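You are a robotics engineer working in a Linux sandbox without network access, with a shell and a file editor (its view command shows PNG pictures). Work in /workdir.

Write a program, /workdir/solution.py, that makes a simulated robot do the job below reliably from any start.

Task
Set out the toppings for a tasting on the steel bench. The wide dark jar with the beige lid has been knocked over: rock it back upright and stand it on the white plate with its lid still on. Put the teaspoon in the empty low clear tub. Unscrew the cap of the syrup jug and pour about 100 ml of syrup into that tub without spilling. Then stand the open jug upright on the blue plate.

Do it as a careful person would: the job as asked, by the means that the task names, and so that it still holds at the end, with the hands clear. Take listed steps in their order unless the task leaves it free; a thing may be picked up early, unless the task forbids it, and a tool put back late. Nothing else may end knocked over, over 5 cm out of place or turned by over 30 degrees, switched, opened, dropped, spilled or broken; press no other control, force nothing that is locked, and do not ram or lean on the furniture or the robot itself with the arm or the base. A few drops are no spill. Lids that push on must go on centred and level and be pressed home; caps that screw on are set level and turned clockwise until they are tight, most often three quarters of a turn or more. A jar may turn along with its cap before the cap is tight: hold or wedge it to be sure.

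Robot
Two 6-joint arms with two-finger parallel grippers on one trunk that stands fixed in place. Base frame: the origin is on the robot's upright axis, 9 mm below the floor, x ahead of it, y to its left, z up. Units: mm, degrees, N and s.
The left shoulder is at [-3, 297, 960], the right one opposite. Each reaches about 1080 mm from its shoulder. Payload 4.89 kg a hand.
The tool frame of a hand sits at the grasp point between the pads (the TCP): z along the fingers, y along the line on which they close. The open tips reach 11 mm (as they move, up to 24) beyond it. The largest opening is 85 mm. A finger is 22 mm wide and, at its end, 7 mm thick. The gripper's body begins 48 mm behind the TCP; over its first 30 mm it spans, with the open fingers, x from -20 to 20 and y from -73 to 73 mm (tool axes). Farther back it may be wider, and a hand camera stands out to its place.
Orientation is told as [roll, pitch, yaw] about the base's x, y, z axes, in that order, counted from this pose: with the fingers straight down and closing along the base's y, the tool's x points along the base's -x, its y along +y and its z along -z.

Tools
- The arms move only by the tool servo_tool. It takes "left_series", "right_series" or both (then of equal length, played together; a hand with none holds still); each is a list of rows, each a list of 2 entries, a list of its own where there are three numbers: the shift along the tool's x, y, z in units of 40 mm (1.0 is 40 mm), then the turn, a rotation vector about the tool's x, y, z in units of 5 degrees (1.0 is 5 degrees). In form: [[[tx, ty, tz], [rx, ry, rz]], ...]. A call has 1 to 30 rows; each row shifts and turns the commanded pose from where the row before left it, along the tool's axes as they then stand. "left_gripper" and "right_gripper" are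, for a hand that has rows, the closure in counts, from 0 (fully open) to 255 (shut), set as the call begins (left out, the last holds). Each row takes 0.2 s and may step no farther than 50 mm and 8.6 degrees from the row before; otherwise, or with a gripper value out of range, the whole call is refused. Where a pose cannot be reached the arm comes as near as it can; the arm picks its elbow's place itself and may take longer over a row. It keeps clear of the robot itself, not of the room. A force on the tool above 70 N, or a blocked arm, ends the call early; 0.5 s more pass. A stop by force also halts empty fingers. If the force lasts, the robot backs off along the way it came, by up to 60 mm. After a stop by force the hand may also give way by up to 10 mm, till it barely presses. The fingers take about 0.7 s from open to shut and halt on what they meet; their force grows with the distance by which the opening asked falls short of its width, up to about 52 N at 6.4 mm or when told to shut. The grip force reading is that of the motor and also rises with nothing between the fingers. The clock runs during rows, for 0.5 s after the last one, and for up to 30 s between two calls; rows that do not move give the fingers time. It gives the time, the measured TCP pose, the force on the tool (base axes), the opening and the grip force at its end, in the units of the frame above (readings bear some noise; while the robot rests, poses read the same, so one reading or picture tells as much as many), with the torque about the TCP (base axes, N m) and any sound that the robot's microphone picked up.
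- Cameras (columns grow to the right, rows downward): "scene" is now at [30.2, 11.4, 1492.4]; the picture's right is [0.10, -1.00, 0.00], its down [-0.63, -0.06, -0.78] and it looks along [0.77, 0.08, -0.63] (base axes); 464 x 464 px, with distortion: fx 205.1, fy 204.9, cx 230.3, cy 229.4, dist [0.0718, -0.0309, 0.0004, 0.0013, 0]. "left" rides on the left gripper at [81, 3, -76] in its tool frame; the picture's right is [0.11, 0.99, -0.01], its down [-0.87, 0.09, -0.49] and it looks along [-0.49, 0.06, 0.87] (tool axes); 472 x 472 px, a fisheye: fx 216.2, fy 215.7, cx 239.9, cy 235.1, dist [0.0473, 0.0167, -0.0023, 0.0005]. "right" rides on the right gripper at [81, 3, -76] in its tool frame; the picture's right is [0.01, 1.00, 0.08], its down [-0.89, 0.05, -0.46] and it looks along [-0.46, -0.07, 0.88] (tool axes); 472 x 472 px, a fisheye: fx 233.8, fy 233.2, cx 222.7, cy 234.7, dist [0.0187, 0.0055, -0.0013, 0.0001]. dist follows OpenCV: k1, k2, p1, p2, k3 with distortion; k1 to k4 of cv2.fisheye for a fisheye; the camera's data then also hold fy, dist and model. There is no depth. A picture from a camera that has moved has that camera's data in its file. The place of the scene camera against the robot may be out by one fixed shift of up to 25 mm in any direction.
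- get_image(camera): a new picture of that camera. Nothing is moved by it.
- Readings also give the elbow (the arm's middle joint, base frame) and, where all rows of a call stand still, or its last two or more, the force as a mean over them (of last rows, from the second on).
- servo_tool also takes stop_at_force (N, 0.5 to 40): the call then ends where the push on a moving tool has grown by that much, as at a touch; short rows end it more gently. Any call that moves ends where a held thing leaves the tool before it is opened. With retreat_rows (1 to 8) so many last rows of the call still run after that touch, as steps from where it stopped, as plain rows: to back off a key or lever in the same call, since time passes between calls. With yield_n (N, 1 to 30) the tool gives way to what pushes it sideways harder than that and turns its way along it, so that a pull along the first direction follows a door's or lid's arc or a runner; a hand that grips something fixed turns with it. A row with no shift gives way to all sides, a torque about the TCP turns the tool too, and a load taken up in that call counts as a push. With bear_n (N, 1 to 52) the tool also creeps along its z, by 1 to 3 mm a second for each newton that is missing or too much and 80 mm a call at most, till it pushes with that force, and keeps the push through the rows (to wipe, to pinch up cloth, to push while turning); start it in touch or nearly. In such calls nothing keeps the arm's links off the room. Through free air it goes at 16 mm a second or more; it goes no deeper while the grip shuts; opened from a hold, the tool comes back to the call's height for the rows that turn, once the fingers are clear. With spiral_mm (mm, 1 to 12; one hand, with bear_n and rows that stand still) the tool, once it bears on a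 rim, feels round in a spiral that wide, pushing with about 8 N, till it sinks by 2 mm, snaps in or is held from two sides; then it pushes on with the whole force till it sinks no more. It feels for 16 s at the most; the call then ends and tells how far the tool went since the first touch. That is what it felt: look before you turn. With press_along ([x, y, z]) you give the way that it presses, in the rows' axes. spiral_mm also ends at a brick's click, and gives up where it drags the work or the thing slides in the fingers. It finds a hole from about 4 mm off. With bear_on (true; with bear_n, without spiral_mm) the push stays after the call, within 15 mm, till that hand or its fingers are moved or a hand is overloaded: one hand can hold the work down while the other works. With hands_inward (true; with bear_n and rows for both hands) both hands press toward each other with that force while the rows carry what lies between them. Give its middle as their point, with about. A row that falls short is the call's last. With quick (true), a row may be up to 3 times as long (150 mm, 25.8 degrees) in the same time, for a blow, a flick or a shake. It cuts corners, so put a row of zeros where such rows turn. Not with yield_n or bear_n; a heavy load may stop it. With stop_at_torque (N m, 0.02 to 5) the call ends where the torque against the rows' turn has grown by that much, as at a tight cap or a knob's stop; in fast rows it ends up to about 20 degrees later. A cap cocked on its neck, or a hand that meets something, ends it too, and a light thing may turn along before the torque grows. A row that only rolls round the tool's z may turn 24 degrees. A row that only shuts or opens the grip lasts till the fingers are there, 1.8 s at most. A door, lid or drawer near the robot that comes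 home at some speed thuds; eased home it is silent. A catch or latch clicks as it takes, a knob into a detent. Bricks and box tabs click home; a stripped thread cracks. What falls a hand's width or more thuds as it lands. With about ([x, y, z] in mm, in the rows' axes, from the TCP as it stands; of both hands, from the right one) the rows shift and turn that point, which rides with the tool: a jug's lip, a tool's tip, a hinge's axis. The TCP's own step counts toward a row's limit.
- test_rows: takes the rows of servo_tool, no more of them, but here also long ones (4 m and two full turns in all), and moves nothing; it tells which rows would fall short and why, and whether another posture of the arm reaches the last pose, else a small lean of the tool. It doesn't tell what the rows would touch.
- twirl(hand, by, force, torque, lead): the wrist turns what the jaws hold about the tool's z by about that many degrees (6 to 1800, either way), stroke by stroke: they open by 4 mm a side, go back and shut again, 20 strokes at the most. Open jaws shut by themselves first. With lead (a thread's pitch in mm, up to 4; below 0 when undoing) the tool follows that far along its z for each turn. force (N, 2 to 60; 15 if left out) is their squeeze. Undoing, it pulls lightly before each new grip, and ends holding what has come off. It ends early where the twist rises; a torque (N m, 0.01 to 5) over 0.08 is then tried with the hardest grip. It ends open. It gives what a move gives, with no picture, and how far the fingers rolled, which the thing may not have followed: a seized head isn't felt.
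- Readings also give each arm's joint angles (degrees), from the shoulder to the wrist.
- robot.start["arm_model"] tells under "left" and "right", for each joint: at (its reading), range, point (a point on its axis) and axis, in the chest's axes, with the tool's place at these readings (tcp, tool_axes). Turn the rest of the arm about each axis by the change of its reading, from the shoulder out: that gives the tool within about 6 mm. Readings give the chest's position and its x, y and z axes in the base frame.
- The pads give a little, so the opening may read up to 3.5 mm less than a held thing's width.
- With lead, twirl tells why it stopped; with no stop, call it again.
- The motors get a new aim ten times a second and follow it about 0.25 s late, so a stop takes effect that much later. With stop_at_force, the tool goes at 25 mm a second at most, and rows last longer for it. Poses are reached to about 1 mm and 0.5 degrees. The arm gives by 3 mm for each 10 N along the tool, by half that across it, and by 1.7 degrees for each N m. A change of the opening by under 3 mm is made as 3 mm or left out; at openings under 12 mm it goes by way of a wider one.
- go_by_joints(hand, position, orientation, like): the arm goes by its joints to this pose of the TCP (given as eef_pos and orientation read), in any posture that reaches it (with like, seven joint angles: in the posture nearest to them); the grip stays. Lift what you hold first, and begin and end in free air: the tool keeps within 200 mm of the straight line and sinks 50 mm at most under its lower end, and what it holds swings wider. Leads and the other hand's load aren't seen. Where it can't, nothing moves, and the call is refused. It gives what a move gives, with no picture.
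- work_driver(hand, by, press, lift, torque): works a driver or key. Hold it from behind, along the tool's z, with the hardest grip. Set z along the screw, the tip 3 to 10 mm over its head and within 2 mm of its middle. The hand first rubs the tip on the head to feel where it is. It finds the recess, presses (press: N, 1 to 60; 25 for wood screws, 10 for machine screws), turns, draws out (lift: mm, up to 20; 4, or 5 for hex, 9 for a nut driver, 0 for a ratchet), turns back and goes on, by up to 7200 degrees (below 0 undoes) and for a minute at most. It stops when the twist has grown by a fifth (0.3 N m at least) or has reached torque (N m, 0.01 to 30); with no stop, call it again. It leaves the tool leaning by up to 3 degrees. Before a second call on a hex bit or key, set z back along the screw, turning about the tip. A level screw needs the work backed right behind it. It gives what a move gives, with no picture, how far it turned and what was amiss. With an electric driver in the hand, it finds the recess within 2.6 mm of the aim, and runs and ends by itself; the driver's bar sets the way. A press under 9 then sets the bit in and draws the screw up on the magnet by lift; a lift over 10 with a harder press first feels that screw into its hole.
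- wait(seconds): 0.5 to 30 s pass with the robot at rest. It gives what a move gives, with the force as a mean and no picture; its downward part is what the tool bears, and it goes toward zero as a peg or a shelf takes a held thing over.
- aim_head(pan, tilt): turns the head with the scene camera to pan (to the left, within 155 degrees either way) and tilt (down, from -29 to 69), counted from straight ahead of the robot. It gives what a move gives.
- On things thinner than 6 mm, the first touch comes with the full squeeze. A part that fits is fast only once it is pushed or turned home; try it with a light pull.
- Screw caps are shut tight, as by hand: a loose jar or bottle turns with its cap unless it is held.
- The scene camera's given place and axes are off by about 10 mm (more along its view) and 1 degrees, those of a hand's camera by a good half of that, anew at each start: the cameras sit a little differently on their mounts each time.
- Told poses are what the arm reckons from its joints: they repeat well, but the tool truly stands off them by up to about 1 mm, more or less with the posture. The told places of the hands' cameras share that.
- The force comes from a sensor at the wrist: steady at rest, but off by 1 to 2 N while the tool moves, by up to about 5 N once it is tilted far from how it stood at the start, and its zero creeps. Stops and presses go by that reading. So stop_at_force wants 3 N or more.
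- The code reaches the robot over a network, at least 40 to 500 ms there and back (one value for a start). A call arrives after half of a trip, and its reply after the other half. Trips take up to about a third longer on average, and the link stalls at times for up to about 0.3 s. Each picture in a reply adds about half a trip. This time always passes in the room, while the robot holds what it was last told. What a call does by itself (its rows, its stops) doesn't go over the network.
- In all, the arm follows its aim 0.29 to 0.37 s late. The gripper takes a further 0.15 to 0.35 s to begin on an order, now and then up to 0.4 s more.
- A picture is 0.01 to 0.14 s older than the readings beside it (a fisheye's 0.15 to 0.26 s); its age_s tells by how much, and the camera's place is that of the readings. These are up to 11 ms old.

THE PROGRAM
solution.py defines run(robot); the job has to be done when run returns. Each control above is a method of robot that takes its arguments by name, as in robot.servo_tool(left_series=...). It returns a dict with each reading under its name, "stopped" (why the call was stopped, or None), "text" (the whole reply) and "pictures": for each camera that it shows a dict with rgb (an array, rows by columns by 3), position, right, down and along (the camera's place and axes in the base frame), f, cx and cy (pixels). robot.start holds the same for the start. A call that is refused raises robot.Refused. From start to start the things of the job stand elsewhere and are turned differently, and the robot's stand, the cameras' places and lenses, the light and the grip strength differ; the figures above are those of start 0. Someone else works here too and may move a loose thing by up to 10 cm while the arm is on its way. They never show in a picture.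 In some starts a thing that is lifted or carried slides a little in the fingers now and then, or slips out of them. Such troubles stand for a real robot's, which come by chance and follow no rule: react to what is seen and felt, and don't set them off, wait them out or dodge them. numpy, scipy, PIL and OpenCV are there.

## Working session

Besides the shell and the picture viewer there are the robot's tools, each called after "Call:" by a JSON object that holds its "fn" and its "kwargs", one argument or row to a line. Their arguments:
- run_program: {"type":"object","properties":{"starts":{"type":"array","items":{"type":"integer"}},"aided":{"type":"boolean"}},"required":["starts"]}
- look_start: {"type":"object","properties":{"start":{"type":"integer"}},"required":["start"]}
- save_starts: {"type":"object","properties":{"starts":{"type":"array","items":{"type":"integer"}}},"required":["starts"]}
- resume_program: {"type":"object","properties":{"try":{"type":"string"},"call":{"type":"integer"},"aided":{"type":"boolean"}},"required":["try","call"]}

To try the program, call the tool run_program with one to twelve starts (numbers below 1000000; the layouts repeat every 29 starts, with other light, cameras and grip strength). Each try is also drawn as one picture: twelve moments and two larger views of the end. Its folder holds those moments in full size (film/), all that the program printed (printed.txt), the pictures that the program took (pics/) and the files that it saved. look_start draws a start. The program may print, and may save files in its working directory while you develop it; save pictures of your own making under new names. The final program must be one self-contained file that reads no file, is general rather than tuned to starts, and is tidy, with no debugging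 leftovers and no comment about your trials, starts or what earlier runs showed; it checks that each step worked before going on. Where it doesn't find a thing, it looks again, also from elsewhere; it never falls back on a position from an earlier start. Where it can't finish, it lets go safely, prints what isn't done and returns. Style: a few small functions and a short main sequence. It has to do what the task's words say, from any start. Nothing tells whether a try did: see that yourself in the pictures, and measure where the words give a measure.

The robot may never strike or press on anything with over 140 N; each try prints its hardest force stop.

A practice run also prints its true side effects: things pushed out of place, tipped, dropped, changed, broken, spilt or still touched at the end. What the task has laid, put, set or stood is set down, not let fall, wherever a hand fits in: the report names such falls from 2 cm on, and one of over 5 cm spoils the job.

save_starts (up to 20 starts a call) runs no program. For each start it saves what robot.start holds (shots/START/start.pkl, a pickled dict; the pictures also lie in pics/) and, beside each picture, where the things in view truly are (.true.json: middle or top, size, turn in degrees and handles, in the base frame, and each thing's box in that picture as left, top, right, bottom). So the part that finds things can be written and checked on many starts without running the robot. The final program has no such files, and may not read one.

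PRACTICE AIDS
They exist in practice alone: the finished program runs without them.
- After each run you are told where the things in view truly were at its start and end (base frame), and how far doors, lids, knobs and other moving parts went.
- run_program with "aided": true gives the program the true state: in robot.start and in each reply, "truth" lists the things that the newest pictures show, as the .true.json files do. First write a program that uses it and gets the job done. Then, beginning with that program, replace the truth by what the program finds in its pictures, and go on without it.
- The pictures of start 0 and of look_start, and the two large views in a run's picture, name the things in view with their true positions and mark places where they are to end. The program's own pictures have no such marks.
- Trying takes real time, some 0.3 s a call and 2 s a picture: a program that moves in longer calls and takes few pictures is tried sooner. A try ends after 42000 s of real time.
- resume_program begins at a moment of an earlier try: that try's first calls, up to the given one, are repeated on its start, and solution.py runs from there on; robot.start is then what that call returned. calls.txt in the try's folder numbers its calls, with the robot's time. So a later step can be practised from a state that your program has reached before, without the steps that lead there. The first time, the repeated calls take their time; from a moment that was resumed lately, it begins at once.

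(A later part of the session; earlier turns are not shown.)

```bash
cd /workdir && cat src/c_find.py
```

```text
# ---------------------------------------------------------------- what the things look like
# Each function scores many guesses at once: `at` is where the thing stands, `ahead` the way it points,
# and `blur` how far the guess may be off.

ROUND = heading(np.arange(0, 360, 10))
BOTH = np.array([1, -1])[:, None, None, None]


def unit(vectors):
    return vectors / np.linalg.norm(vectors, axis=-1, keepdims=True)


def along(first, last, count):
    return np.linspace(first, last, count)[:, None]


def disc(view, layer, centre, radius, blur, full):
    return view.edge(layer, centre + radius * ROUND, blur * ROUND, full)


def flanks(view, layer, centres, axis, radius, blur, full):
    """Contrast along the two straight outlines of a round body."""
    ray = centres - view.eye
    across = BOTH * unit(np.cross(axis, ray))
    return view.edge(layer, centres + radius * across, blur * across, full).mean(0)


def white_plate(view, at, ahead, blur):
    plain = np.nan_to_num(view.read(view.grey, at + 6 * UP + 45 * ROUND).std(-1), nan=1)
    return disc(view, view.grey, at + 19 * UP, 100, blur, 0.4) - plain


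def blue_plate(view, at, ahead, blur):
    return disc(view, view.blue, at + 19 * UP, 100, blur, 1)


def tub(view, at, ahead, blur):
    rim = at + 59 * UP + 49 * ROUND
    lines = cv2.dilate(view.lines, np.ones((3, 3))) if blur > 3 else view.lines
    rise = view.read(lines, rim) - view.read(view.lines, rim + BOTH * (blur + 4) * ROUND).max(0)
    return np.nan_to_num(np.tanh(rise / 0.15)).mean(-1)


def cap(view, at, ahead, blur):
    near = (ROUND * (view.eye - at)).sum(-1, keepdims=True) > 20.5
    outline = at + 20.5 * ROUND + np.where(near, 0, 20) * UP
    return view.edge(view.red, outline, blur * ROUND, 0.7)


def jug_cap(view, at, ahead, blur):
    return cap(view, at + 188 * UP, ahead, blur)


def jug_mouth(view, at, ahead, blur):
    return disc(view, view.grey, at + 205 * UP, 15, blur, -0.4)


def jug_handle(view, at, ahead, blur):
    bar, across = at + 183 * UP + along(28, 46, 10) * ahead, BOTH * np.cross(UP, ahead)

    def edges(offset):
        step = view.read(view.grey, bar + (offset + 2) * across) - view.read(view.grey, bar + (offset - 2) * across)
        return np.tanh(abs(step) / 0.06)

    pale = np.hypot(view.read(view.red, bar), view.read(view.yellow, bar)) < 0.25
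    return np.nan_to_num(pale * (view.read(view.grey, bar) > 4.3) * edges(4.5).min(0) - edges(13).min(0)).mean(-1)


def capped_jug(view, at, ahead, blur):
    return jug_cap(view, at, ahead, blur) + 0.1 * jug_handle(view, at, ahead, blur)


def open_jug(view, at, ahead, blur):
    return jug_mouth(view, at, ahead, blur) + 0.1 * jug_handle(view, at, ahead, blur)


def standing_jar(view, at, ahead, blur):
    near = (ROUND * (view.eye - at)).sum(-1, keepdims=True) > 40.5
    outline = at + 40.5 * ROUND + np.where(near, 134, 155) * UP
    return view.edge(view.beige, outline, blur * ROUND, 0.6)


def lying_jar(view, at, ahead, blur):
    centre = at + 46 * UP
    across = unit(np.cross(ahead, view.eye - centre))
    angles = along(0.2, np.pi - 0.2, 10)
    near = np.cos(angles) * across + np.sin(angles) * np.cross(across, ahead)

    def end(layer, middle, way, radius, full):
        shows = (way * (view.eye - middle)).sum(-1, keepdims=True) > 0
        return view.edge(layer, middle + radius * np.where(shows, -near, near), blur * (way - shows * near), full)

    shoulder = np.nan_to_num(np.tanh(2 * (4.2 - view.read(view.grey, centre + 28 * ahead + 42 * near)))).mean(-1)
    return np.mean([end(view.beige, centre - 10.5 * ahead, -ahead, 40.5, 0.6),
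                    end(view.beige, centre + 10.5 * ahead, ahead, 40.5, 0.6),
                    flanks(view, view.beige, centre + along(-6, 6, 3) * ahead, ahead, 40.5, blur, 0.6),
                    flanks(view, view.grey, centre + along(45, 140, 10) * ahead, ahead, 45, blur + 4, -0.6),
                    end(view.grey, centre + 143 * ahead, ahead, 44, -0.6), shoulder], 0)


def spoon_shape(view, at, ahead, blur):
    across = unit(np.cross(UP, ahead))
    up, outward = np.cross(ahead, across), ROUND[:, :1] * ahead + ROUND[:, 1:2] * across
    rim = at + 10 * up + 12 * outward + 8 * ROUND[:, :1] * ahead
    stem = at - along(30, 112, 14) * ahead + along(13, 3, 14) * up
    rise = view.read(view.grain, stem) - view.read(view.grain, stem + BOTH * (5 + 2 * blur) * across).max(0)
    bowl = view.contrast(view.grain, rim, rim + (4 + 2 * blur) * outward, 1.5)
    handle = np.nan_to_num(np.tanh(rise / 1.5)).mean(-1)
    return (bowl + handle + np.minimum(bowl, handle)) / 3


def spoon(view, at, ahead, blur):
    around = at + (87 * ROUND[:, :1] - 45) * ahead + 32 * ROUND[:, 1:2] * np.cross(UP, ahead)
    return spoon_shape(view, at, ahead, blur) * np.nan_to_num(view.read(view.bare, around)).mean(-1) ** 2


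def tub_with_spoon(view, at, ahead, blur):
    leaning = spoon_shape(view, at + 14 * ahead + 8 * UP, 0.8 * ahead - 0.6 * UP, blur)
    return tub(view, at, ahead, blur) + 0.1 * leaning


def spoon_bowl(view, at, ahead, blur):
    return view.contrast(view.grain, at + 9 * UP + 12 * ROUND, at + 9 * UP + 36 * ROUND, 1.5)


def jar_lid(view, at, ahead, blur):
    return np.nan_to_num(view.read(view.beige, at + 46 * UP + 25 * ROUND)).mean(-1)


@dataclass
class Kind:
    looks: Callable     # its score
    cue: Callable       # a score that needs no direction; the same function for a round thing
    blur: float         # the step at which the cue still finds it
    sure: float         # the least score that counts as found
    sight: tuple        # how to look at it: height to aim at, distance, pitch
    posts: list         # upright cylinders that enclose it: how far ahead, height, radius


JUG_POSTS = [(0, 150, 49), (0, 210, 22), (42, 190, 14)]
KINDS = {
    "white plate": Kind(white_plate, white_plate, 20, 0.4, (0, 360, 58), [(0, 20, 100)]),
    "blue plate": Kind(blue_plate, blue_plate, 20, 0.35, (0, 360, 58), [(0, 20, 100)]),
    "lying jar": Kind(lying_jar, jar_lid, 12, 0.4, (46, 290, 70), [(20, 92, 50), (65, 92, 50), (110, 92, 52)]),
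    "jar": Kind(standing_jar, standing_jar, 12, 0.5, (150, 230, 75), [(0, 156, 46)]),
    "spoon": Kind(spoon, spoon_bowl, 6, 0.45, (0, 300, 66), [(0, 14, 23), (-45, 14, 15), (-100, 10, 17)]),
    "tub": Kind(tub, tub, 6, 0.6, (30, 300, 58), [(0, 61, 51)]),
    "tub with spoon": Kind(tub_with_spoon, tub, 6, 0.6, (30, 300, 58), [(0, 61, 51), (-62, 92, 16)]),
    "jug": Kind(capped_jug, jug_cap, 8, 0.5, (205, 200, 90), JUG_POSTS),
    "open jug": Kind(open_jug, jug_mouth, 4, 0.5, (205, 200, 90), JUG_POSTS),
    "cap": Kind(cap, cap, 8, 0.4, (10, 300, 75), [(0, 20, 21)]),
}


def scorer(view, looks, level, blur):
    """A score function for rows of (x, y, yaw)."""
    def score(guesses):
        return np.concatenate([looks(view, (part * [1, 1, 0] + level * UP)[:, None], heading(part[:, 2:]), blur)
                               for part in np.array_split(guesses, len(guesses) // 2000 + 1)])
    return score


def fit(view, kind, guess, level):
    """Refine a guess (x, y, yaw). Returns the score, the place and the yaw."""
    fine = max(1.2, np.linalg.norm(view.eye - [*guess[:2], level + kind.sight[0]]) / 140)
    for blur in (max(kind.blur / 2, fine), fine):
        steps = [blur, blur, blur * (kind.looks is not kind.cue)]
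        guess, score = climb(scorer(view, kind.looks, level, blur), guess, steps, 2)
    return score, np.array([*guess[:2], level]), guess[2]


def search(view, kind, places, count):
    """The fits at the likeliest few of many places."""
    guesses, level = places * [1, 1, 0], places[0, 2]
    cues, fits = scorer(view, kind.cue, level, kind.blur)(guesses), []
    for _ in range(count):
        guess = guesses[cues.argmax()]
        cues[apart(guesses, guess) < 40] = -np.inf
        if kind.looks is not kind.cue:
            guess, _ = climb(scorer(view, kind.cue, level, kind.blur / 3), guess, [kind.blur / 2] * 2 + [0], 2)
            span = np.arange(-2, 3) * kind.blur
            turned = guess + grid(span, span, np.arange(0, 360, 4))
            guess = turned[scorer(view, kind.looks, level, kind.blur / 2)(turned).argmax()]
        fits.append(fit(view, kind, guess, level))
    return fits
```

```bash
cd /workdir && cat src/d_bench.py
```

```text
# ---------------------------------------------------------------- what is known of the bench

def posts_of(name, at, yaw):
    """Upright cylinders (x, y, top, radius) that enclose a thing."""
    return np.array([[*(at + ahead * heading(yaw) + top * UP), radius] for ahead, top, radius in KINDS[name].posts])


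def gap(balls, posts):
    beside = apart(balls[:, None], posts) - posts[:, 3]
    above = balls[:, None, 2] - posts[:, 2]
    return (np.hypot(beside.clip(0), above.clip(0)) - balls[:, 3:]).min(initial=np.inf)


class Bench:
    """The arms, the height of the bench top and the place and yaw of each thing that has been seen on it."""

    def __init__(self, robot):
        self.robot = robot
        self.arms = [Arm(robot, "right"), Arm(robot, "left")]
        for arm in self.arms:
            arm.lens_error = lens_error(View(robot.start["pictures"][arm.name], arm.aim, np.zeros(3)))
        self.facing = robot.start["head pan, tilt"][0]
        self.level = USUAL_BENCH_HEIGHT
        self.active, self.things, self.clutter, self.outline = None, {}, np.zeros((0, 4)), None
        self.poured = 0

    def spot(self, ahead, left):
        return ahead * heading(self.facing) + left * heading(self.facing + 90) + self.level * UP

    def cells(self, step):
        return self.spot(np.arange(450, 1200, step)[:, None, None], np.arange(-750, 750, step)[:, None])

    def floor(self, at):
        """The point of the bench or of a plate that lies under a place."""
        on_plate = any("plate" in name and apart(at, place) < 50 for name, (place, _) in self.things.items())
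        return np.array([*at[:2], self.level + PLATE_FLOOR * on_plate])

    def posts(self, *but):
        return np.vstack([self.clutter, *(posts_of(name, *self.things[name]) for name in self.things.keys() - but)])

    def room(self, at, *but):
        """How far a place is from other things and from the edge of what is known to be bench."""
        posts = self.posts(*but)
        return min((apart(posts, at) - posts[:, 3]).min(), cv2.pointPolygonTest(self.outline, at[:2], True))

    def free_spots(self, near, room, *but):
        spots = [at for at in self.cells(35).reshape(-1, 3) if self.room(at, *but) > room]
        return sorted(spots, key=lambda at: apart(at, near))

    def allows(self, arm, poses, opening, posts, spare=0):
        """Whether the arm can pass through the poses clear of the posts and without unwinding its wrist."""
        last = None
        for pose in poses:
            q = arm.joints(pose, slack=-spare)
            if q is None or (last is not None and abs(q[5] - last[5]) > 120):
                return False
            if gap(arm.balls(q, opening), posts) < 5 + 2 * spare:
                return False
            last = q
        return True

    def arms_for(self, at):
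        return sorted(self.arms, key=lambda arm: apart(arm.base, at) - 200 * (arm is self.active))

    def go(self, arm, pose):
        """Bring one arm to a pose, over everything on the bench and with the other arm out of the way."""
        for other in self.arms:
            if other is not arm and self.active is not arm:
                other.travel((other.mirror @ PARKED, DOWN), self.level + OVERHEAD)
        self.active = arm
        arm.travel(pose, self.level + OVERHEAD)

    def picture(self):
        arm = self.active
        arm.send([STILL])
        return View(self.robot.get_image(camera=arm.name)["pictures"][arm.name], arm.pose(), arm.lens_error)

    def look(self, point, distance, pitch, side=0):
        """A picture of a point. From the robot's side and at a slant, the steel doesn't glare."""
        for flatter, swerve in itertools.product(range(0, pitch - 20, 7), (0, 0.5, 1)):
            for arm in self.arms_for(point):
                azimuth = self.facing + side + swerve * wrap(bearing(point - arm.base) - self.facing - side)
                rolled = [pitched(azimuth, pitch - flatter, roll) for roll in fanned(30)]
                for pose in [(point - distance * axes[:, 2] - axes @ arm.lens, axes) for axes in rolled]:
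                    if self.allows(arm, [pose], OPEN, self.posts(), spare=5):
                        self.go(arm, pose)
                        return self.picture()
        raise Trouble("no camera can get to see that place")

    def survey(self, side=0):
        return [self.look(self.spot(850, left), 500, 58, side) for left in (420, 150, -100, -300, -500)]

    def candidates(self, views, names):
        """Where a thing may be, as (name, place, yaw), those first on which the pictures agree best."""
        found = []
        for name in names:
            fits = [search(view, KINDS[name], self.cells(KINDS[name].blur).reshape(-1, 3), 6) for view in views]
            for score, at, yaw in itertools.chain(*fits):
                support = sum(max(s * (apart(place, at) < 30) for s, place, _ in seen) for seen in fits)
                found.append(((support + score) / KINDS[name].sure, name, at, yaw))
        kept = []
        for _, name, at, yaw in sorted(found, key=lambda entry: -entry[0]):
            if all(apart(at, other[1]) > 60 for other in kept):
                kept.append((name, at, yaw))
        return kept

    def confirm(self, names, name, near, side=0):
        """Look closely around a place for a thing in any of its states, and note it. Returns the state or None."""
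        for _ in range(3):
            height, distance, pitch = KINDS[name].sight
            view = self.look(near + height * UP, distance, pitch - abs(side) // 3, side)
            places = self.floor(near) + grid(range(-140, 141, 4), range(-140, 141, 4), [0])
            fits = [(score / KINDS[state].sure, state, at, yaw)
                    for state in names for score, at, yaw in search(view, KINDS[state], places, 3)]
            belief, name, at, yaw = max(fits, key=lambda entry: entry[0])
            if belief < 1:
                return None
            self.forget(*names)
            self.things[name] = at, yaw
            if apart(at, near) < 20:
                break
            near = at
        return name

    def forget(self, *names):
        self.things = {name: thing for name, thing in self.things.items() if name not in names}

    def hunt(self, names, views):
        """Look closely at what a survey shows; failing that, survey again from either side."""
        for side in (None, -25, 25):
            for name, at, _ in self.candidates(self.survey(side) if side else views, names)[:3]:
                if state := self.confirm(names, name, at):
                    return state
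        raise Lost(f"the {names[0]} is nowhere to be seen")

    def locate(self, *names):
        """Find a thing afresh, first where it was and then anywhere. Returns the state that it is in."""
        for name in self.things.keys() & names:
            for side in (0, 35, -35):
                if state := self.confirm(names, name, self.things[name][0], side):
                    return state
        return self.hunt(names, self.survey())

    def front_edge(self, views):
        """The distance and the bearing of the bench's front edge, where bright steel gives way to darker floor."""
        lines = grid(range(400, 800, 5), self.facing + np.arange(-30, 30))
        inward = heading(lines[:, 1:])
        points = lines[:, :1, None] * inward + along(-500, 500, 50) * np.cross(UP, inward) + self.level * UP
        lit = [np.where(cv2.erode(view.grey, np.ones((9, 9))) > 3.5, view.grey, np.nan) for view in views]
        return lines[sum(view.edge(layer, points, -7 * inward, 0.2) for view, layer in zip(views, lit)).argmax()]

    def draw_outline(self, edge, inward):
        """Known to be bench top is what lies between the things, and between them and the front edge."""
        points = np.vstack([post[:3] + (post[3] + 15) * ROUND for post in self.posts()])
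        depth = points @ heading(inward) - edge
        corners = np.vstack([points - np.outer(back, heading(inward)) for back in (depth, depth.clip(max=0))])
        self.outline = cv2.convexHull(np.float32(corners[:, :2]))

    def map_clutter(self, views):
        """Note what else stands on the bench: whatever no picture shows as bare steel or tape."""
        cells, bare = self.cells(5), []
        rings = [post[:3] + (post[3] + 15) * ROUND for post in self.posts()]
        for view in views:
            tape = np.float32((view.yellow > 0.7) & (view.red > 0))
            layer = np.maximum(view.bare, cv2.dilate(tape, np.ones((13, 13))))
            for ring in rings:
                corners = np.transpose(view.pixels(np.vstack([ring + 10 * UP, ring * [1, 1, 0] + self.level * UP])))
                cv2.fillConvexPoly(layer, cv2.convexHull(np.int32(corners)), np.nan)
            bare.append(view.read(layer, cells))
        taken = cv2.erode(np.uint8(np.fmax.reduce(bare) < 0.5), np.ones((3, 3)))[::3, ::3]
        self.clutter = np.insert(cells[::3, ::3][taken > 0] + 55 * UP, 3, 15, axis=1)

    def feel_level(self):
        """Touch a free spot with the fingertips to learn the height of the bench."""
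        for at in self.free_spots(self.spot(750, -150), 80):
            for arm in self.arms_for(at):
                touch = holding(at, pitched(bearing(at - arm.base), 90), SHUT_TIPS)
                if self.allows(arm, [shifted(touch, 50 * UP), touch], 0, self.posts(), spare=10):
                    self.go(arm, shifted(touch, 50 * UP))
                    arm.grip(0)
                    felt = arm.follow([shifted(touch, -50 * UP)], step=2.5, stop_at_force=5)
                    tips = arm.aim[0][2] - SHUT_TIPS
                    arm.move(shifted(touch, 50 * UP))
                    arm.grip(OPEN)
                    if felt:
                        return tips
        raise Trouble("the bench top can't be felt")

    def take_stock(self):
        views = self.survey()
        for names in (["jug"], ["jar", "lying jar"], ["white plate"], ["blue plate"], ["spoon"], ["tub"]):
            self.hunt(names, views)
        self.draw_outline(*self.front_edge(views))
        self.map_clutter(views)
        self.level = self.feel_level()
        self.things = {name: (at * [1, 1, 0] + self.level * UP, yaw) for name, (at, yaw) in self.things.items()}
```

```bash
cd /workdir && cat src/e_carry.py src/f_steps.py src/z_main.py
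```

```text
# ---------------------------------------------------------------- picking up and setting down

@dataclass
class Hold:
    """How a thing is gripped."""
    opening: float      # of the fingers as they come and go
    width: float        # of the thing between them
    grasps: list        # tool poses in the thing's own frame, the best first


def all_round(height, ahead, pitches, azimuths=fanned(15)):
    return [holding(height * UP, pitched(azimuth, pitch, roll), ahead)
            for pitch in pitches for roll in ((0,) if pitch == 90 else (0, 180)) for azimuth in azimuths]


def spoon_grasps():
    """Across the stem, with the lowest corner of the fingertips just off the bench."""
    slants = sorted(grid((90, 75, 60, 100, 45, 115, 130, 140), fanned(11, 22), (0, 180)), key=lambda s: abs(s[0] - 85) + 3 * abs(s[1]))
    turned = [turn(X, lean) @ pitched(0, pitch, roll) for pitch, lean, roll in slants]
    return [holding(-56 * X + (1.5 + abs(axes[2]) @ [11, 18, 11]) * UP, axes, SHUT_TIPS - 11) for axes in turned]


HOLDS = {
    "lying jar": Hold(OPEN, 81, []),
    "jar": Hold(OPEN, 81, all_round(146, 0, (90, 70, 50))),
    "spoon": Hold(26, 7, spoon_grasps()),
    "jug": Hold(60, 41, all_round(206, 11, (90, 65, 45, 30))),
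    "open jug": Hold(55, 32, all_round(194, 10, (90, 65, 45, 30, 22), [a + b for a in fanned(15, 30) for b in (0, 180)])),
    "cap": Hold(60, 41, all_round(18, 11, (90, 65, 45))),
}
HANDLE = Hold(35, 10, [])
HOVER = 70 * UP


def slid(start, end, count):
    """Evenly spaced frames from one to another."""
    spin = Rotation.from_matrix(end[1] @ start[1].T).as_rotvec(degrees=True)
    return [(start[0] + part * (end[0] - start[0]), turn(spin, part) @ start[1]) for part in np.linspace(0, 1, count)]


def route(bench, name, start, end):
    """Frames that take a thing from just above one place to just above another, round what lies between or low over it."""
    posts, size = bench.posts(name), max(abs(ahead) + radius for ahead, _, radius in KINDS[name].posts)
    turning = (start[0] + end[0]) / 2 + grid(fanned(40, 160), fanned(40, 160), [0])
    turning = turning[[index == 0 or bench.room(at, name) > 40 for index, at in enumerate(turning)]]
    paths = np.concatenate([np.linspace(start[0], turning, 13)[:-1], np.linspace(turning, end[0], 13)])
    beside = apart(paths[:, :, None], posts) - posts[:, 3]
    crossed = (beside < beside[[0, -1]].min(0).clip(size - 12, size + 12) - 2).any(0)
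    heights = np.where(crossed, posts[:, 2], 0).max(1, initial=max(start[0][2], end[0][2])) + 14
    best = np.argmin(apart(start[0], turning) + apart(turning, end[0]) + 8 * heights)
    return [(np.array([*at[:2], heights[best]]), axes) for at, (_, axes) in zip(paths[::4, best], slid(start, end, 7))]


def lowest_first(bench, name, goals):
    return sorted(goals, key=lambda goal: route(bench, name, upright(*bench.things[name]), goal)[0][0][2] > bench.level + 40)


def plan_carry(bench, name, goals, posts):
    """An arm, a grasp and the thing's frames on its way to the first goal that can be served; None if there is none."""
    hold, here = HOLDS[name], upright(*bench.things[name])
    usable = [(arm, grasp) for grasp in hold.grasps for arm in bench.arms_for(here[0])
              if bench.allows(arm, [within(here, grasp)], hold.opening, posts)]
    for goal in goals:
        for arm, grasp in usable:
            tipped_over = goal[1][2, 2] < 0.99 and within(goal, grasp)[1][2, 2] > -0.6
            if not tipped_over and bench.allows(arm, [within(goal, grasp)], hold.opening, posts):
                frames = [here, *route(bench, name, here, goal), goal]
                way = [within(frame, grasp) for frame in (shifted(here, HOVER), *frames, shifted(goal, HOVER))]
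                if bench.allows(arm, way, hold.opening, posts):
                    return arm, grasp, frames
    return None


def approach(bench, arm, name, pose, hold):
    """Lower the fingers round a thing after a last look from just above. Returns the small shift which that look found."""
    bench.go(arm, shifted(pose, HOVER))
    at, yaw = bench.things[name]
    score, seen, _ = fit(bench.picture(), KINDS[name], [*at[:2], yaw], at[2])
    print("DEV hover", name, round(score, 2), seen - at)
    if score < 0.6 * KINDS[name].sure or apart(seen, at) > 12:
        raise Trouble(f"the {name} has moved")
    arm.grip(hold.opening)
    arm.move(shifted(pose, seen - at + HOVER / 2))
    arm.move(shifted(pose, seen - at), step=5, stop_at_force=15)
    return seen - at


def seize(arm, hold, squeeze=0):
    if not hold.width - 4.5 < arm.grip(squeeze) < hold.width + 3:
        raise Trouble("the fingers missed")


def set_down(arm, pose):
    arm.move(shifted(pose, 12 * UP), step=5, stop_at_force=15)
    arm.follow([shifted(pose, -UP)], step=2.5, stop_at_force=15)


@contextmanager
def handling(bench, arm, hold):
    """However the work ends, the hand lets go and rises clear."""
    try:
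        yield
    finally:
        arm.grip(hold.opening)
        arm.follow([shifted(arm.aim, HOVER)], step=12)
        arm.grip(OPEN)


def has_moved(bench, name):
    """Whether the hand's camera, from where it is, plainly sees a thing somewhere else than it was."""
    at, _ = bench.things[name]
    places = at + grid(range(-120, 121, 6), range(-120, 121, 6), [0])
    score, seen, _ = max(search(bench.picture(), KINDS[name], places, 3), key=lambda entry: entry[0])
    print("DEV target", name, round(score, 2), seen - at)
    return score > 0.6 * KINDS[name].sure and apart(seen, at) > 10


def planned(bench, planner, name, *but):
    """The plan that a planner finds among the other things. If only the jug is in its way, that is stood aside first."""
    if plan := planner(bench.posts(name, *but)):
        return plan
    others = bench.posts(name, "jug", *but)
    if not planner(others):
        raise Blocked(f"no arm has a way to move the {name}")
    at, yaw = bench.things[bench.locate("jug")]
    spots = (spot for spot in bench.free_spots(at, 80, "jug") if planner(np.vstack([others, [*spot + 210 * UP, 90]])))
    goals = [upright(spot, yaw + turned) for spot in itertools.islice(spots, 12) for turned in fanned(30, 30)]
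    carry(bench, "jug", lowest_first(bench, "jug", goals))
    raise Trouble("the jug was in the way")


def carry(bench, name, goals, onto=None):
    """Pick a thing up and set it down at one of the goals; if what it is to stand on has gone, put it back."""
    arm, grasp, frames = planned(bench, lambda posts: plan_carry(bench, name, goals, posts), name, onto)
    hold, (first, *over, last) = HOLDS[name], [within(frame, grasp) for frame in frames]
    with handling(bench, arm, hold):
        shift = approach(bench, arm, name, first, hold)
        first, over[0] = shifted(first, shift), shifted(over[0], shift)
        seize(arm, hold)
        try:
            arm.move(over[0], step=7)
            arm.move(*over[1:], step=20)
            if onto and has_moved(bench, onto):
                raise Trouble(f"the {onto} has moved")
            set_down(arm, last)
            bench.things[name] = frames[-1][0], bearing(frames[-1][1][:, 0])
        except Trouble:
            passed = np.argmin([apart(pose[0], arm.aim[0]) for pose in over])
            if arm.read("opening") > hold.width - 4.5:
                arm.move(*over[passed::-1], step=20)
                set_down(arm, first)
            else:
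                bench.things[name] = bench.floor(frames[passed + 1][0]), bench.things[name][1]
            raise


# ---------------------------------------------------------------- the jar and the spoon
# A step looks at how things stand, returns True if its part is done, and otherwise makes one move toward that.

def on_plate(bench, name, plate):
    """Whether a thing stands on the middle of a plate; if not, carry it there."""
    (at, yaw), centre = bench.things[name], bench.things[plate][0]
    if apart(at, centre) < 30:
        return True
    carry(bench, name, [upright(bench.floor(centre), yaw + turned) for turned in fanned(15)], onto=plate)
    return False


def rocking(at, yaw, pitches, roll):
    """Tool poses that raise the lid end of the lying jar while the edge of its base stays on the bench."""
    poses = []
    for angle in range(0, 91, 6):
        lid = turn(Y, angle) @ [-150, 0, 46]
        edge = [147 - min(92, lid[0] + 150), 0, -min(3, angle / 10)]
        poses.append(within(upright(at, yaw), (edge + lid, pitched(0, np.interp(angle, [0, 45, 90], pitches), roll))))
    return poses


def plan_rocking(bench, posts):
    at, yaw = bench.things["lying jar"]
    for pitches in ((65, 35, 80), (85, 45, 90), (55, 25, 65), (45, 22, 45), (95, 70, 115), (100, 100, 120)):
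        for arm, roll in itertools.product(bench.arms_for(at), (0, 180)):
            way = rocking(at, yaw, pitches, roll)
            if bench.allows(arm, [shifted(way[0], HOVER), *way, shifted(way[-1], HOVER)], OPEN, posts):
                return arm, way
    return None


def rock_upright(bench):
    arm, way = planned(bench, lambda posts: plan_rocking(bench, posts), "lying jar")
    hold = HOLDS["lying jar"]
    with handling(bench, arm, hold):
        shift = approach(bench, arm, "lying jar", way[0], hold)
        seize(arm, hold, squeeze=76)    # lightly, so that the lid can swivel between the pads
        if arm.read("grasp_force") < 6:
            seize(arm, hold, squeeze=73)
        arm.move(*[shifted(pose, shift) for pose in way], step=10)
        at, yaw = bench.things.pop("lying jar")
        bench.things["jar"] = at + 101 * heading(yaw), yaw


def stand_jar(bench):
    bench.locate("white plate")
    if bench.locate("jar", "lying jar") == "lying jar":
        rock_upright(bench)
        return False
    return on_plate(bench, "jar", "white plate")


def leaning_in(at, yaw):
    """The frame of a spoon that is about to rest in a tub, bowl down and handle over the rim."""
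    return within(upright(at, yaw), (np.array([11, 0, 14]), turn(Y, 42)))


def put_spoon(bench):
    bench.locate("tub")
    bench.locate("spoon")
    tub_at, (at, yaw) = bench.things["tub"][0], bench.things["spoon"]
    rest, _ = plan_station(bench, "jug", "tub", "spoon")
    yaws = [yaw + turned for turned in fanned(15) if abs(wrap(yaw + turned - bearing(tub_at - rest))) > 85]
    try:
        carry(bench, "spoon", [leaning_in(tub_at, angle) for angle in yaws], onto="tub")
    except Blocked:
        spots = bench.free_spots(bench.arms_for(tub_at)[0].base, 85, "spoon")
        carry(bench, "spoon", [upright(spot + 47 * heading(yaw + turned), yaw + turned)
                               for spot in spots[:20] for turned in fanned(30, 90)])
        return False
    bench.things["tub with spoon"] = tub_at, bench.things["spoon"][1]
    bench.forget("tub", "spoon")
    return True


# ---------------------------------------------------------------- the syrup
# The full jug is too heavy to be tipped in the fingers alone. So they pinch its handle like a hinge, and the front
# edge of its base, the heel, rests on the unscrewed cap; that also lifts the neck over the rim of the tub.

HANGING = 22        # the jug's tilt when it hangs by its handle
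STEEPEST = 88
REST_TO_TUB = 205


def tilted(at, yaw, tilt):
    """The frame of a jug that stood there and has been tipped over its heel, away from its handle."""
    heel, axes = np.array([-45, 0, 4]), turn(Y, -tilt)
    return within(upright(at, yaw), (heel - axes @ heel, axes))


def by_handle(frame, pitch):
    """The tool pose that pinches the bend of the handle, with the camera looking over the jug."""
    return holding(frame[0] + frame[1] @ [43, 0, 178], pitched(bearing(frame[1][:, 1]) + 90, pitch, 180), 11)


def pouring(rest, tub_at, tilt, steepest):
    """The tool pose with the heel on the cap; the jug is drawn back as needed to keep its shoulder off the rim."""
    way = unit(tub_at - rest)
    frame = tilted(rest - 50 * way + np.interp(tilt, [40, 60], [16, 20]) * UP, bearing(-way), tilt)
    lip = frame[0] + frame[1] @ [-16, 0, 205]
    return by_handle(shifted(frame, min(0, (tub_at - lip) @ way - 26) * way), min(45 + tilt, steepest))


def tipping_up(at, yaw):
    return [by_handle(tilted(at, yaw, tilt), 45 + tilt) for tilt in np.linspace(0, HANGING, 5)]


def plan_pour(bench, rest, tub_name, *but, spare=0):
    """The arm and its steepest pitch for a pour with the cap at `rest`, or None."""
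    tub_at, spoon_yaw = bench.things[tub_name]
    way, but = unit(tub_at - rest), (tub_name, "cap", *but)
    strip = rest + along(-25, 120, 6) * way
    if (abs(apart(rest, tub_at) - REST_TO_TUB) > 7 or bench.room(rest, *but) < 45 + 2 * spare
            or gap(np.insert(strip, 3, 55 + 2 * spare, axis=1), bench.posts(*but)) < 0
            or (tub_name == "tub with spoon" and abs(wrap(bearing(way) - spoon_yaw)) < 55 + spare)):
        return None
    for steepest, arm in itertools.product((100, 88, 75), bench.arms_for(tub_at)):
        poses = [pouring(rest, tub_at, tilt, steepest) for tilt in np.linspace(HANGING, STEEPEST, 7)]
        if bench.allows(arm, [shifted(poses[0], HOVER / 2), *poses], 10, bench.posts(*but), spare):
            return arm, steepest
    return None


def is_stand(bench, arm, at, yaw, rest, *but, spare=0):
    """Whether the jug, standing so, can be unscrewed and then be taken by its handle."""
    posts = bench.posts("cap", *but)
    tipping = tipping_up(at, yaw)
    swept = np.insert(at - along(0, 45, 2) * heading(yaw) + along(0, 85, 2) * UP, 3, 58 + 2 * spare, axis=1)
    return (110 + spare < apart(at, rest) < 270 - 2 * spare and bench.room(at, "cap", *but) > 60 + 2 * spare
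            and gap(swept, posts) > 0
            and bench.allows(arm, [shifted(tipping[0], HOVER), *tipping, shifted(tipping[-1], HOVER / 2)], 35, posts, spare)
            and bench.allows(arm, [(at + 217 * UP + HOVER, pitched(bearing(at - arm.base), 90))], 60, posts, spare))


def plan_station(bench, jug, tub_name, *but):
    """A place for the cap, and the frames that the jug may be moved to for the pour; None if it can stay."""
    tub_at, (jug_at, jug_yaw) = bench.things[tub_name][0], bench.things[jug]
    rests = [(tub_at - REST_TO_TUB * heading(angle), 5) for angle in fanned(6)]
    rests += [(bench.things["cap"][0], 0)] if "cap" in bench.things else []
    plans = [(rest, spare, plan) for rest, spare in rests if (plan := plan_pour(bench, rest, tub_name, jug, *but, spare=spare))]

    def cost(entry):
        rest, spare, (_, steepest) = entry
        return 100 * spare - 3 * steepest - min(110, bench.room(rest, jug, "cap", *but))

    for rest, _, (arm, _) in sorted(plans, key=cost):
        behind = bearing(rest - tub_at)
        if abs(wrap(jug_yaw - behind)) < 115 and is_stand(bench, arm, jug_at, jug_yaw, rest, jug, *but):
            return rest, None
        spots = sorted([jug_at, *bench.free_spots(rest, 70, jug, "cap", *but)], key=lambda at: 3 * apart(at, rest) + apart(at, jug_at))
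        stands = (upright(at, behind + turned) for at in spots for turned in fanned(25, 100)
                  if is_stand(bench, arm, at, behind + turned, rest, jug, *but, spare=8))
        if stands := list(itertools.islice(stands, 30)):
            return rest, stands
    raise Lost("there is no room to pour beside the tub")


def loosen(arm, place, azimuth):
    """Break the cap loose while pressing the jug onto the bench, harder if it turns along."""
    for press in (10, 15, 20):
        arm.move((place - press * UP, pitched(azimuth, 90)), (place - press * UP, pitched(azimuth + 30, 90)), step=4, swing=3)
        twist = abs(arm.read("wrist_torque")[2])
        print("DEV loosen", press, twist, arm.read("force"), arm.read("grasp_force"))
        azimuth += 30
        arm.move((place, pitched(azimuth, 90)), step=4)
        if twist < 0.15:
            break
    return azimuth


def plan_unscrew(bench, rest):
    """An arm that can work on the cap from above, and its pose for setting the cap down."""
    at, _ = bench.things["jug"]
    for arm, turned in itertools.product(bench.arms_for(at), fanned(30, 150)):
        on_jug = at + 217 * UP + HOVER, pitched(bearing(at - arm.base), 90)
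        on_bench = rest + 29 * UP, pitched(bearing(rest - arm.base) + turned, 90)
        if bench.allows(arm, [on_jug, shifted(on_bench, 220 * UP), on_bench], HOLDS["jug"].opening, bench.posts()):
            return arm, on_bench
    raise Blocked("no arm has a way to set the cap down")


def unscrew(bench, rest):
    arm, on_bench = plan_unscrew(bench, rest)
    hold, place = HOLDS["jug"], bench.things["jug"][0] + 217 * UP
    middle = bearing(place - arm.base)
    with handling(bench, arm, hold):
        place = place + approach(bench, arm, "jug", (place, pitched(middle - 45, 90)), hold)
        seize(arm, hold)
        azimuth = loosen(arm, place, middle - 45)
        for stroke in range(4):
            arm.grip(hold.opening)
            arm.move(*[(place, pitched(angle, 90)) for angle in np.linspace(azimuth, middle - 105, 4)], swing=8.5)
            empty, azimuth = arm.push(), middle + 105
            seize(arm, hold)
            arm.move(*[(place + turned / 105 * UP, pitched(middle - 105 + turned, 90)) for turned in (70, 140, 210)], swing=8.5)
            place = arm.aim[0]
            if stroke > 0:
                arm.move(shifted(arm.aim, 8 * UP), step=4)
                load = empty - arm.push()
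                print("DEV lift", stroke, load, arm.read("opening"))
                if load < 3:
                    break
                arm.move(shifted(arm.aim, -8 * UP), step=4)
        else:
            raise Trouble("the cap doesn't come off")
        bench.things["open jug"] = bench.things.pop("jug")
        bench.things["cap"] = rest, 0
        arm.move(shifted(arm.aim, 30 * UP), (arm.aim[0] + 30 * UP, pitched(middle, 90)), shifted(on_bench, 220 * UP), shifted(on_bench, 25 * UP), step=25)
        set_down(arm, on_bench)


def open_syrup(bench):
    bench.locate("tub with spoon")
    if bench.locate("jug", "open jug") == "open jug":
        return True
    rest, stands = plan_station(bench, "jug", "tub with spoon")
    if stands:
        carry(bench, "jug", lowest_first(bench, "jug", stands))
    else:
        unscrew(bench, rest)
    return False


# ---------------------------------------------------------------- the job

def persist(step, bench, moves=10):
    for _ in range(moves):
        try:
            if step(bench):
                return
        except Lost:
            raise
        except Trouble as trouble:
            print(f"Trying again, as {trouble}.")
    raise Lost("it failed too often")


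def run(robot):
    bench = Bench(robot)
    bench.take_stock()
    for step in (stand_jar, put_spoon, open_syrup):
        persist(step, bench)
```

```bash
cd /workdir && cat dev/rec.py lab.py ds.py build.sh plan_test.py; cat tmp/t6.py; ls runs | tail -40 | tr '\n' ' '
```

```text
# ---- development only: record every picture with the truth
import pickle as _pickle, builtins as _bi
np.set_printoptions(precision=1, suppress=True, linewidth=170)
_run = run
def print(*a, **k): _bi.print(f"[{REC.n} t{REC.last['time_s']:.0f} p{len(REC.log)-1}]", *a, flush=True, **k)
class _Rec:
    def __init__(s, robot):
        s.__dict__.update(_r=robot, log=[], last=robot.start, tag='', n=0, states={}, calls=[])
    def __getattr__(s, name):
        f = getattr(s._r, name)
        if name in ('start', 'Refused'): return f
        def g(**k):
            r = f(**k); s.n += 1
            if name == 'get_image':
                c = dict(r['pictures'][k['camera']]); c['png'] = cv2.imencode('.png', c.pop('rgb'))[1]
                s.log.append(dict(pic=c, cam=k['camera'], truth=r.get('truth'), tag=s.tag, call=s.n,
                                  reply={a: b for a, b in s.last.items() if a not in ('pictures', 'text', 'truth', 'arm_model')}))
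            else:
                s.last = r
                s.calls.append((s.n, {a: b for a, b in r.items() if a not in ('pictures', 'text', 'truth', 'arm_model')}))
                if r['stopped']: print('STOP', r['stopped'][:110])
                for key in r:
                    if 'reach' in key or 'sound' in key or 'hear' in key: print('NOTE', key, str(r[key])[:150])
            return r
        return g
def _tagged(owner, name, tag, after=None):
    f = owner[name] if isinstance(owner, dict) else getattr(owner, name)
    def g(*a, **k):
        old, REC.tag = REC.tag, tag(*a)
        try: r = f(*a, **k)
        finally: REC.tag = old
        if after: after(r, *a)
        return r
    if isinstance(owner, dict): owner[name] = g
    else: setattr(owner, name, g)
def _true(name):
    key = {'lying jar': 'spread jar', 'jar': 'spread jar', 'jug': 'syrup jug', 'open jug': 'syrup jug', 'cap': 'jug cap', 'spoon': 'teaspoon'}.get(name, 'side plate' if 'plate' in name else 'portion tub')
    for t in REC.log[-1]['truth'] or []:
        if key in t['name']:
            c = np.array([*t['centre'][:2], t['foot_top_z'][0]]); yaw = t['yaw']
            if name == 'lying jar': yaw = yaw % 180 - 90
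            yield c + heading(yaw) * {'lying jar': -70, 'jug': -4, 'open jug': -4, 'spoon': 47}.get(name, 0), yaw, t['tilt']
def _confirmed(r, bench, names, *a):
    if r is None: return print('NOT SEEN', names, a)
    at, yaw = bench.things[r]
    t = min(_true(r), key=lambda t: apart(t[0], at), default=None)
    print('see', r, at, round(yaw), *(['err', at - t[0], round(wrap(yaw - t[1])) if r in ('jug', 'open jug', 'spoon', 'lying jar') else '', 'tilt', t[2]] if t else []))
_tagged(Bench, 'confirm', lambda b, names, name, *a: name, _confirmed)
_tagged(Bench, 'survey', lambda *a: 'survey')
_tagged(Bench, 'feel_level', lambda *a: '', lambda r, b: print('level', r, [t[0][2] for t in _true('tub')]))
_tagged(globals(), 'approach', lambda b, arm, name, pose, *a: (print('approach', name, arm.name, 'pitch', round(np.degrees(np.arcsin(-pose[1][2, 2].clip(-1, 1))))), 'hover ' + name)[1])
_tagged(globals(), 'has_moved', lambda b, name: 'target ' + name)
_tagged(globals(), 'seize', lambda *a: '', lambda r, arm, *a: print('grip', arm.read('opening'), arm.read('grasp_force')))
_tagged(globals(), 'persist', lambda step, b, *a: (print('=====', step.__name__), REC.states.update({REC.n: _pickle.dumps(({k: v for k, v in b.__dict__.items() if k not in ('robot', 'arms', 'active')}, b.active.name, [{k: v for k, v in a.__dict__.items() if k not in ('robot', 'reply')} for a in b.arms]))}), step.__name__)[2])
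def run(robot):
    global REC
    REC = _Rec(robot)
    try: _run(REC)
    finally:
        _pickle.dump(dict(start=robot.start, log=REC.log[:60], states=REC.states, calls=REC.calls), open('rec.pkl', 'wb'))
        for k in range(60, len(REC.log), 60): _pickle.dump(REC.log[k:k + 60], open(f'rec{k:03d}.pkl', 'wb'))
"""offline bench: loads src parts, gives views with truth"""
import glob,os,pickle,time,sys
from ds import *
for f in sorted(glob.glob('/workdir/src/[a-z]_*.py')): exec(compile(open(f).read(),f,'exec'))
if os.path.exists('tmp/m.png'): os.remove('tmp/m.png')
def pose_of(reply,h):
    return np.array(reply[h+'_eef_pos']),Rotation.from_euler('xyz',reply[h+'_orientation'],True).as_matrix()@DOWN
def simplify(ts,T=None):
    T={} if T is None else T
    for t in ts or []:
        if 'foot_top_z' not in t: continue
        c=np.array(t['centre'],float);n=t['name'];z=t['foot_top_z'][0];p=np.r_[c[:2],z]
        if 'plate' in n: T.setdefault('plates',{})[round(c[1]/20)]=p
        elif 'spread jar' in n:
            az=t['yaw']%180-90
            T['jar']=(p-70*heading(az)*(t['tilt']>45),az,t['tilt'])
        elif 'syrup jug' in n: T['jug']=(p-4*heading(t['yaw']),t['yaw'],t['tilt'])
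        elif 'portion tub' in n: T['tub']=(p,0);T['z0']=z
        elif 'teaspoon' in n: T['spoon']=(p,t['yaw'],t['tilt'])
        elif 'jug cap' in n: T['cap']=(p,0)
    if 'plates' in T:
        P=sorted(T['plates'].values(),key=lambda p:p[1]);T['blue']=(P[0],0);T['white']=(P[-1],0)
    return T
def load(run):
    d=rec(run);f=f'tmp/lens_{run}.pkl'
    if not os.path.exists(f):
        pickle.dump({h:lens_error(View(d['start']['pictures'][h],pose_of(d['start'],h),np.zeros(3))) for h in('left','right')},open(f,'wb'))
    le=pickle.load(open(f,'rb'));T={};V=[]
    for e in d['log']:
        v=View(e['pic'],pose_of(e['reply'],e['cam']),le[e['cam']]);v.tag=e['tag'];v.cam=e['cam'];v.T=simplify(e['truth']);v.e=e;V.append(v);simplify(e['truth'],T)
    T['pan']=d['start']['head pan, tilt'][0]
    return V,T
def rect(v,c,yaw,hx,hy,res=1,layer=None):
    x,y=np.meshgrid(np.arange(-hx,hx+.01,res),np.arange(hy,-hy-.01,-res))
    P=c+x[...,None]*heading(yaw)+y[...,None]*heading(yaw+90)
    if layer is not None: return v.read(layer,P)
    return np.nan_to_num(np.stack([v.read(v.picture['rgb'][...,k].astype(np.float32),P) for k in(2,1,0)],-1)).astype(np.uint8)
class FakeRobot:
    def __init__(s,start): s.start=start
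def fake_bench(start,z0=850):
    b=Bench.__new__(Bench);r=FakeRobot(start);b.robot=r;b.arms=[Arm(r,'right'),Arm(r,'left')];b.facing=start['head pan, tilt'][0];b.level=z0
    b.active,b.things,b.clutter,b.poured=None,{},np.zeros((0,4)),0
    return b
import pickle,glob,cv2,numpy as np,sys,time
from mont import mont
np.set_printoptions(precision=2,suppress=True,linewidth=170)
def rec(run):
    d=pickle.load(open(f'runs/{run}/rec.pkl','rb'))
    for f in sorted(glob.glob(f'runs/{run}/rec[0-9]*.pkl')): d['log']+=pickle.load(open(f,'rb'))
    for e in d['log']: e['pic']['rgb']=cv2.imdecode(e['pic'].pop('png'),1)
    return d
def runs(*pats): return [p.split('/')[1] for pat in pats for p in sorted(glob.glob(f'runs/{pat}/rec.pkl'))]
def bgr(e): return np.ascontiguousarray(e['pic']['rgb'][...,::-1])
if __name__=='__main__':
    ims=[];lab=[]
    for r in runs(sys.argv[1]):
        L=rec(r)['log']
        sel=sys.argv[2]
        idx=[i for i,e in enumerate(L) if e['tag']==sel] if sel.replace(' ','').replace('_','').isalpha() else eval(sel)
        for i in idx: ims.append(bgr(L[i]));lab.append(f"{r[9:]}:{i} {L[i]['tag']}")
    mont(ims,'tmp/m.png',int(sys.argv[3]),float(sys.argv[4]),eval(sys.argv[5]) if len(sys.argv)>5 else None,lab)
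#!/bin/sh
cd /workdir; cat src/*.py "$@" dev/rec.py > solution.py; python3 -m py_compile solution.py
"""planner on true layouts, no simulator"""
exec(open('lab.py').read())
import truth as TR
EDGE=pickle.load(open('tmp/edges.pkl','rb'))
def setup(s,seed=None):
    T=simplify(TR.truth(s));st=pickle.load(open(f'shots/{s}/start.pkl','rb'))
    if not all(k in T for k in('jar','jug','tub','spoon','white')) or len(T['plates'])<2: return None
    b=fake_bench(st,T['z0']);f=lambda k:np.r_[T[k][0][:2],T['z0']]
    b.things={'white plate':(f('white'),0),'blue plate':(f('blue'),0),('lying jar' if T['jar'][2]>45 else 'jar'):(f('jar'),T['jar'][1]),'jug':(f('jug'),T['jug'][1]),'tub':(f('tub'),0),'spoon':(f('spoon')+47*heading(T['spoon'][1]),T['spoon'][1])}
    b.draw_outline(*EDGE[s])
    if seed:
        rng=np.random.default_rng(seed*100+s)
        for n in list(b.things):
            for k in range(20):
                at,yaw=b.things[n];at=at+rng.uniform(0,70)*heading(rng.uniform(0,360));yaw=yaw+(rng.uniform(-15,15) if 'jar' in n else rng.uniform(-180,180))
                P=posts_of(n,at,yaw);P[:,2]=b.level
                if gap(P,b.posts(n))>15 and cv2.pointPolygonTest(b.outline,at[:2],True)>P[0,3]: b.things[n]=at,yaw;break
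        b.draw_outline(*EDGE[s])
    return b
LOG=[]
def carry(bench,name,goals,onto=None):
    plan=planned(bench,lambda posts:plan_carry(bench,name,goals,posts),name,onto)
    arm,g,fr=plan;bench.active=arm
    LOG.append(f"{name}>{(onto or '')[:3]}({arm.name[0]} p{np.degrees(np.arcsin(-g[1][2,2].clip(-1,1))):.0f} h{fr[1][0][2]-bench.level:.0f} d{apart(fr[0][0],fr[-1][0]):.0f})")
    bench.things[name]=fr[-1][0]+np.r_[np.random.normal(0,1.5,2),0],bearing(fr[-1][1][:,0])+np.random.normal(0,3)
_rock=rock_upright
def rock_upright(bench):
    plan=planned(bench,lambda posts:plan_rocking(bench,posts),'lying jar')
    at,yaw=bench.things.pop('lying jar');bench.things['jar']=at+101*heading(yaw),yaw;R=plan[1][0][1]
    LOG.append(f"rock({plan[0].name[0]} p{np.degrees(np.arcsin(-R[2,2])):.0f}{'^' if R[2,0]>0 else ''})")
def unscrew(bench,rest):
    if 'plan_unscrew' in globals(): plan_unscrew(bench,rest)
    bench.things['open jug']=bench.things.pop('jug');bench.things['cap']=rest+np.r_[np.random.normal(0,1,2),0],0
    LOG.append('unscrew')
def pour(bench,*a):
    rest=bench.things['cap'][0];arm,st=plan_pour(bench,rest,'tub with spoon','open jug');bench.poured=100
    LOG.append(f"pour({arm.name[0]} az{bearing(bench.things['tub with spoon'][0]-rest)-bench.facing:.0f} p{st} d{apart(rest,bench.things['open jug'][0]):.0f})")
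Bench.locate=lambda self,*names:next(n for n in names if n in self.things)
if 'pour_syrup' not in globals():
    def pour_syrup(b): pour(b);return True
    def stand_jug(b): return on_plate(b,'open jug','blue plate')
if __name__=='__main__':
    bad=n=0
    for seed in eval(sys.argv[1]):
        for s in TR.starts():
            b=setup(s,seed);LOG.clear();t=time.time()
            if b is None: continue
            try:
                for step in(stand_jar,put_spoon,open_syrup,pour_syrup,stand_jug):
                    for k in range(6):
                        try:
                            if step(b):break
                        except Trouble as e:
                            if 'in the way' not in str(e): raise
                    else: raise Trouble('loop')
                ok=''
            except Trouble as e: ok='FAIL '+str(e);bad+=1
            n+=1
            if ok or not seed: print(seed,s,'%.0fs'%(time.time()-t),*LOG,ok,flush=True)
    print(bad,'of',n)
exec(open('lab.py').read())
for r in runs('031_*'):
    V,T=load(r);z0=T['z0'];print(r[9:],end=' ')
    for n,k,i in(('spoon','spoon',3),('spoon','spoon',4),('tub','tub',5),('jug','jug',6),('jar','lying jar',7),('jar','jar',7),('white','white plate',8)):
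        p,yaw=T[n][:2];p=np.r_[p[:2],z0]
        if n=='spoon':p=p+47*heading(yaw)
        F=search(V[i],KINDS[k],p+[3,-2,0],250,5)
        g=max([f for f in F if apart(f[1],p)<15]+[(0,p,yaw)],key=lambda f:f[0]);b=max([f[0] for f in F if apart(f[1],p)>=15]+[0])
        print(k[:5],'%2d/%2d %.1f'%(g[0]*100,b*100,apart(g[1],p)),'%4d'%wrap(g[2]-yaw) if k in('spoon','jug','lying jar') else '',end='| ')
    print()
010_start4 010_start9 011_start13 011_start16 011_start21 012_start13 013_start13 014_start13 015_start13 016_start13 017_start0 018_start21 019_start21 020_start21 021_start21 022_start21 023_start21 024_start21 025_start21 026_start21 027_start9 028_start9 029_start21 029_start9 030_start0 030_start16 031_start16 031_start21 031_start25 031_start39 031_start58 031_start59 031_start60 031_start61 031_start62 031_start63 031_start64 031_start71 032_start0 032_start2 
```

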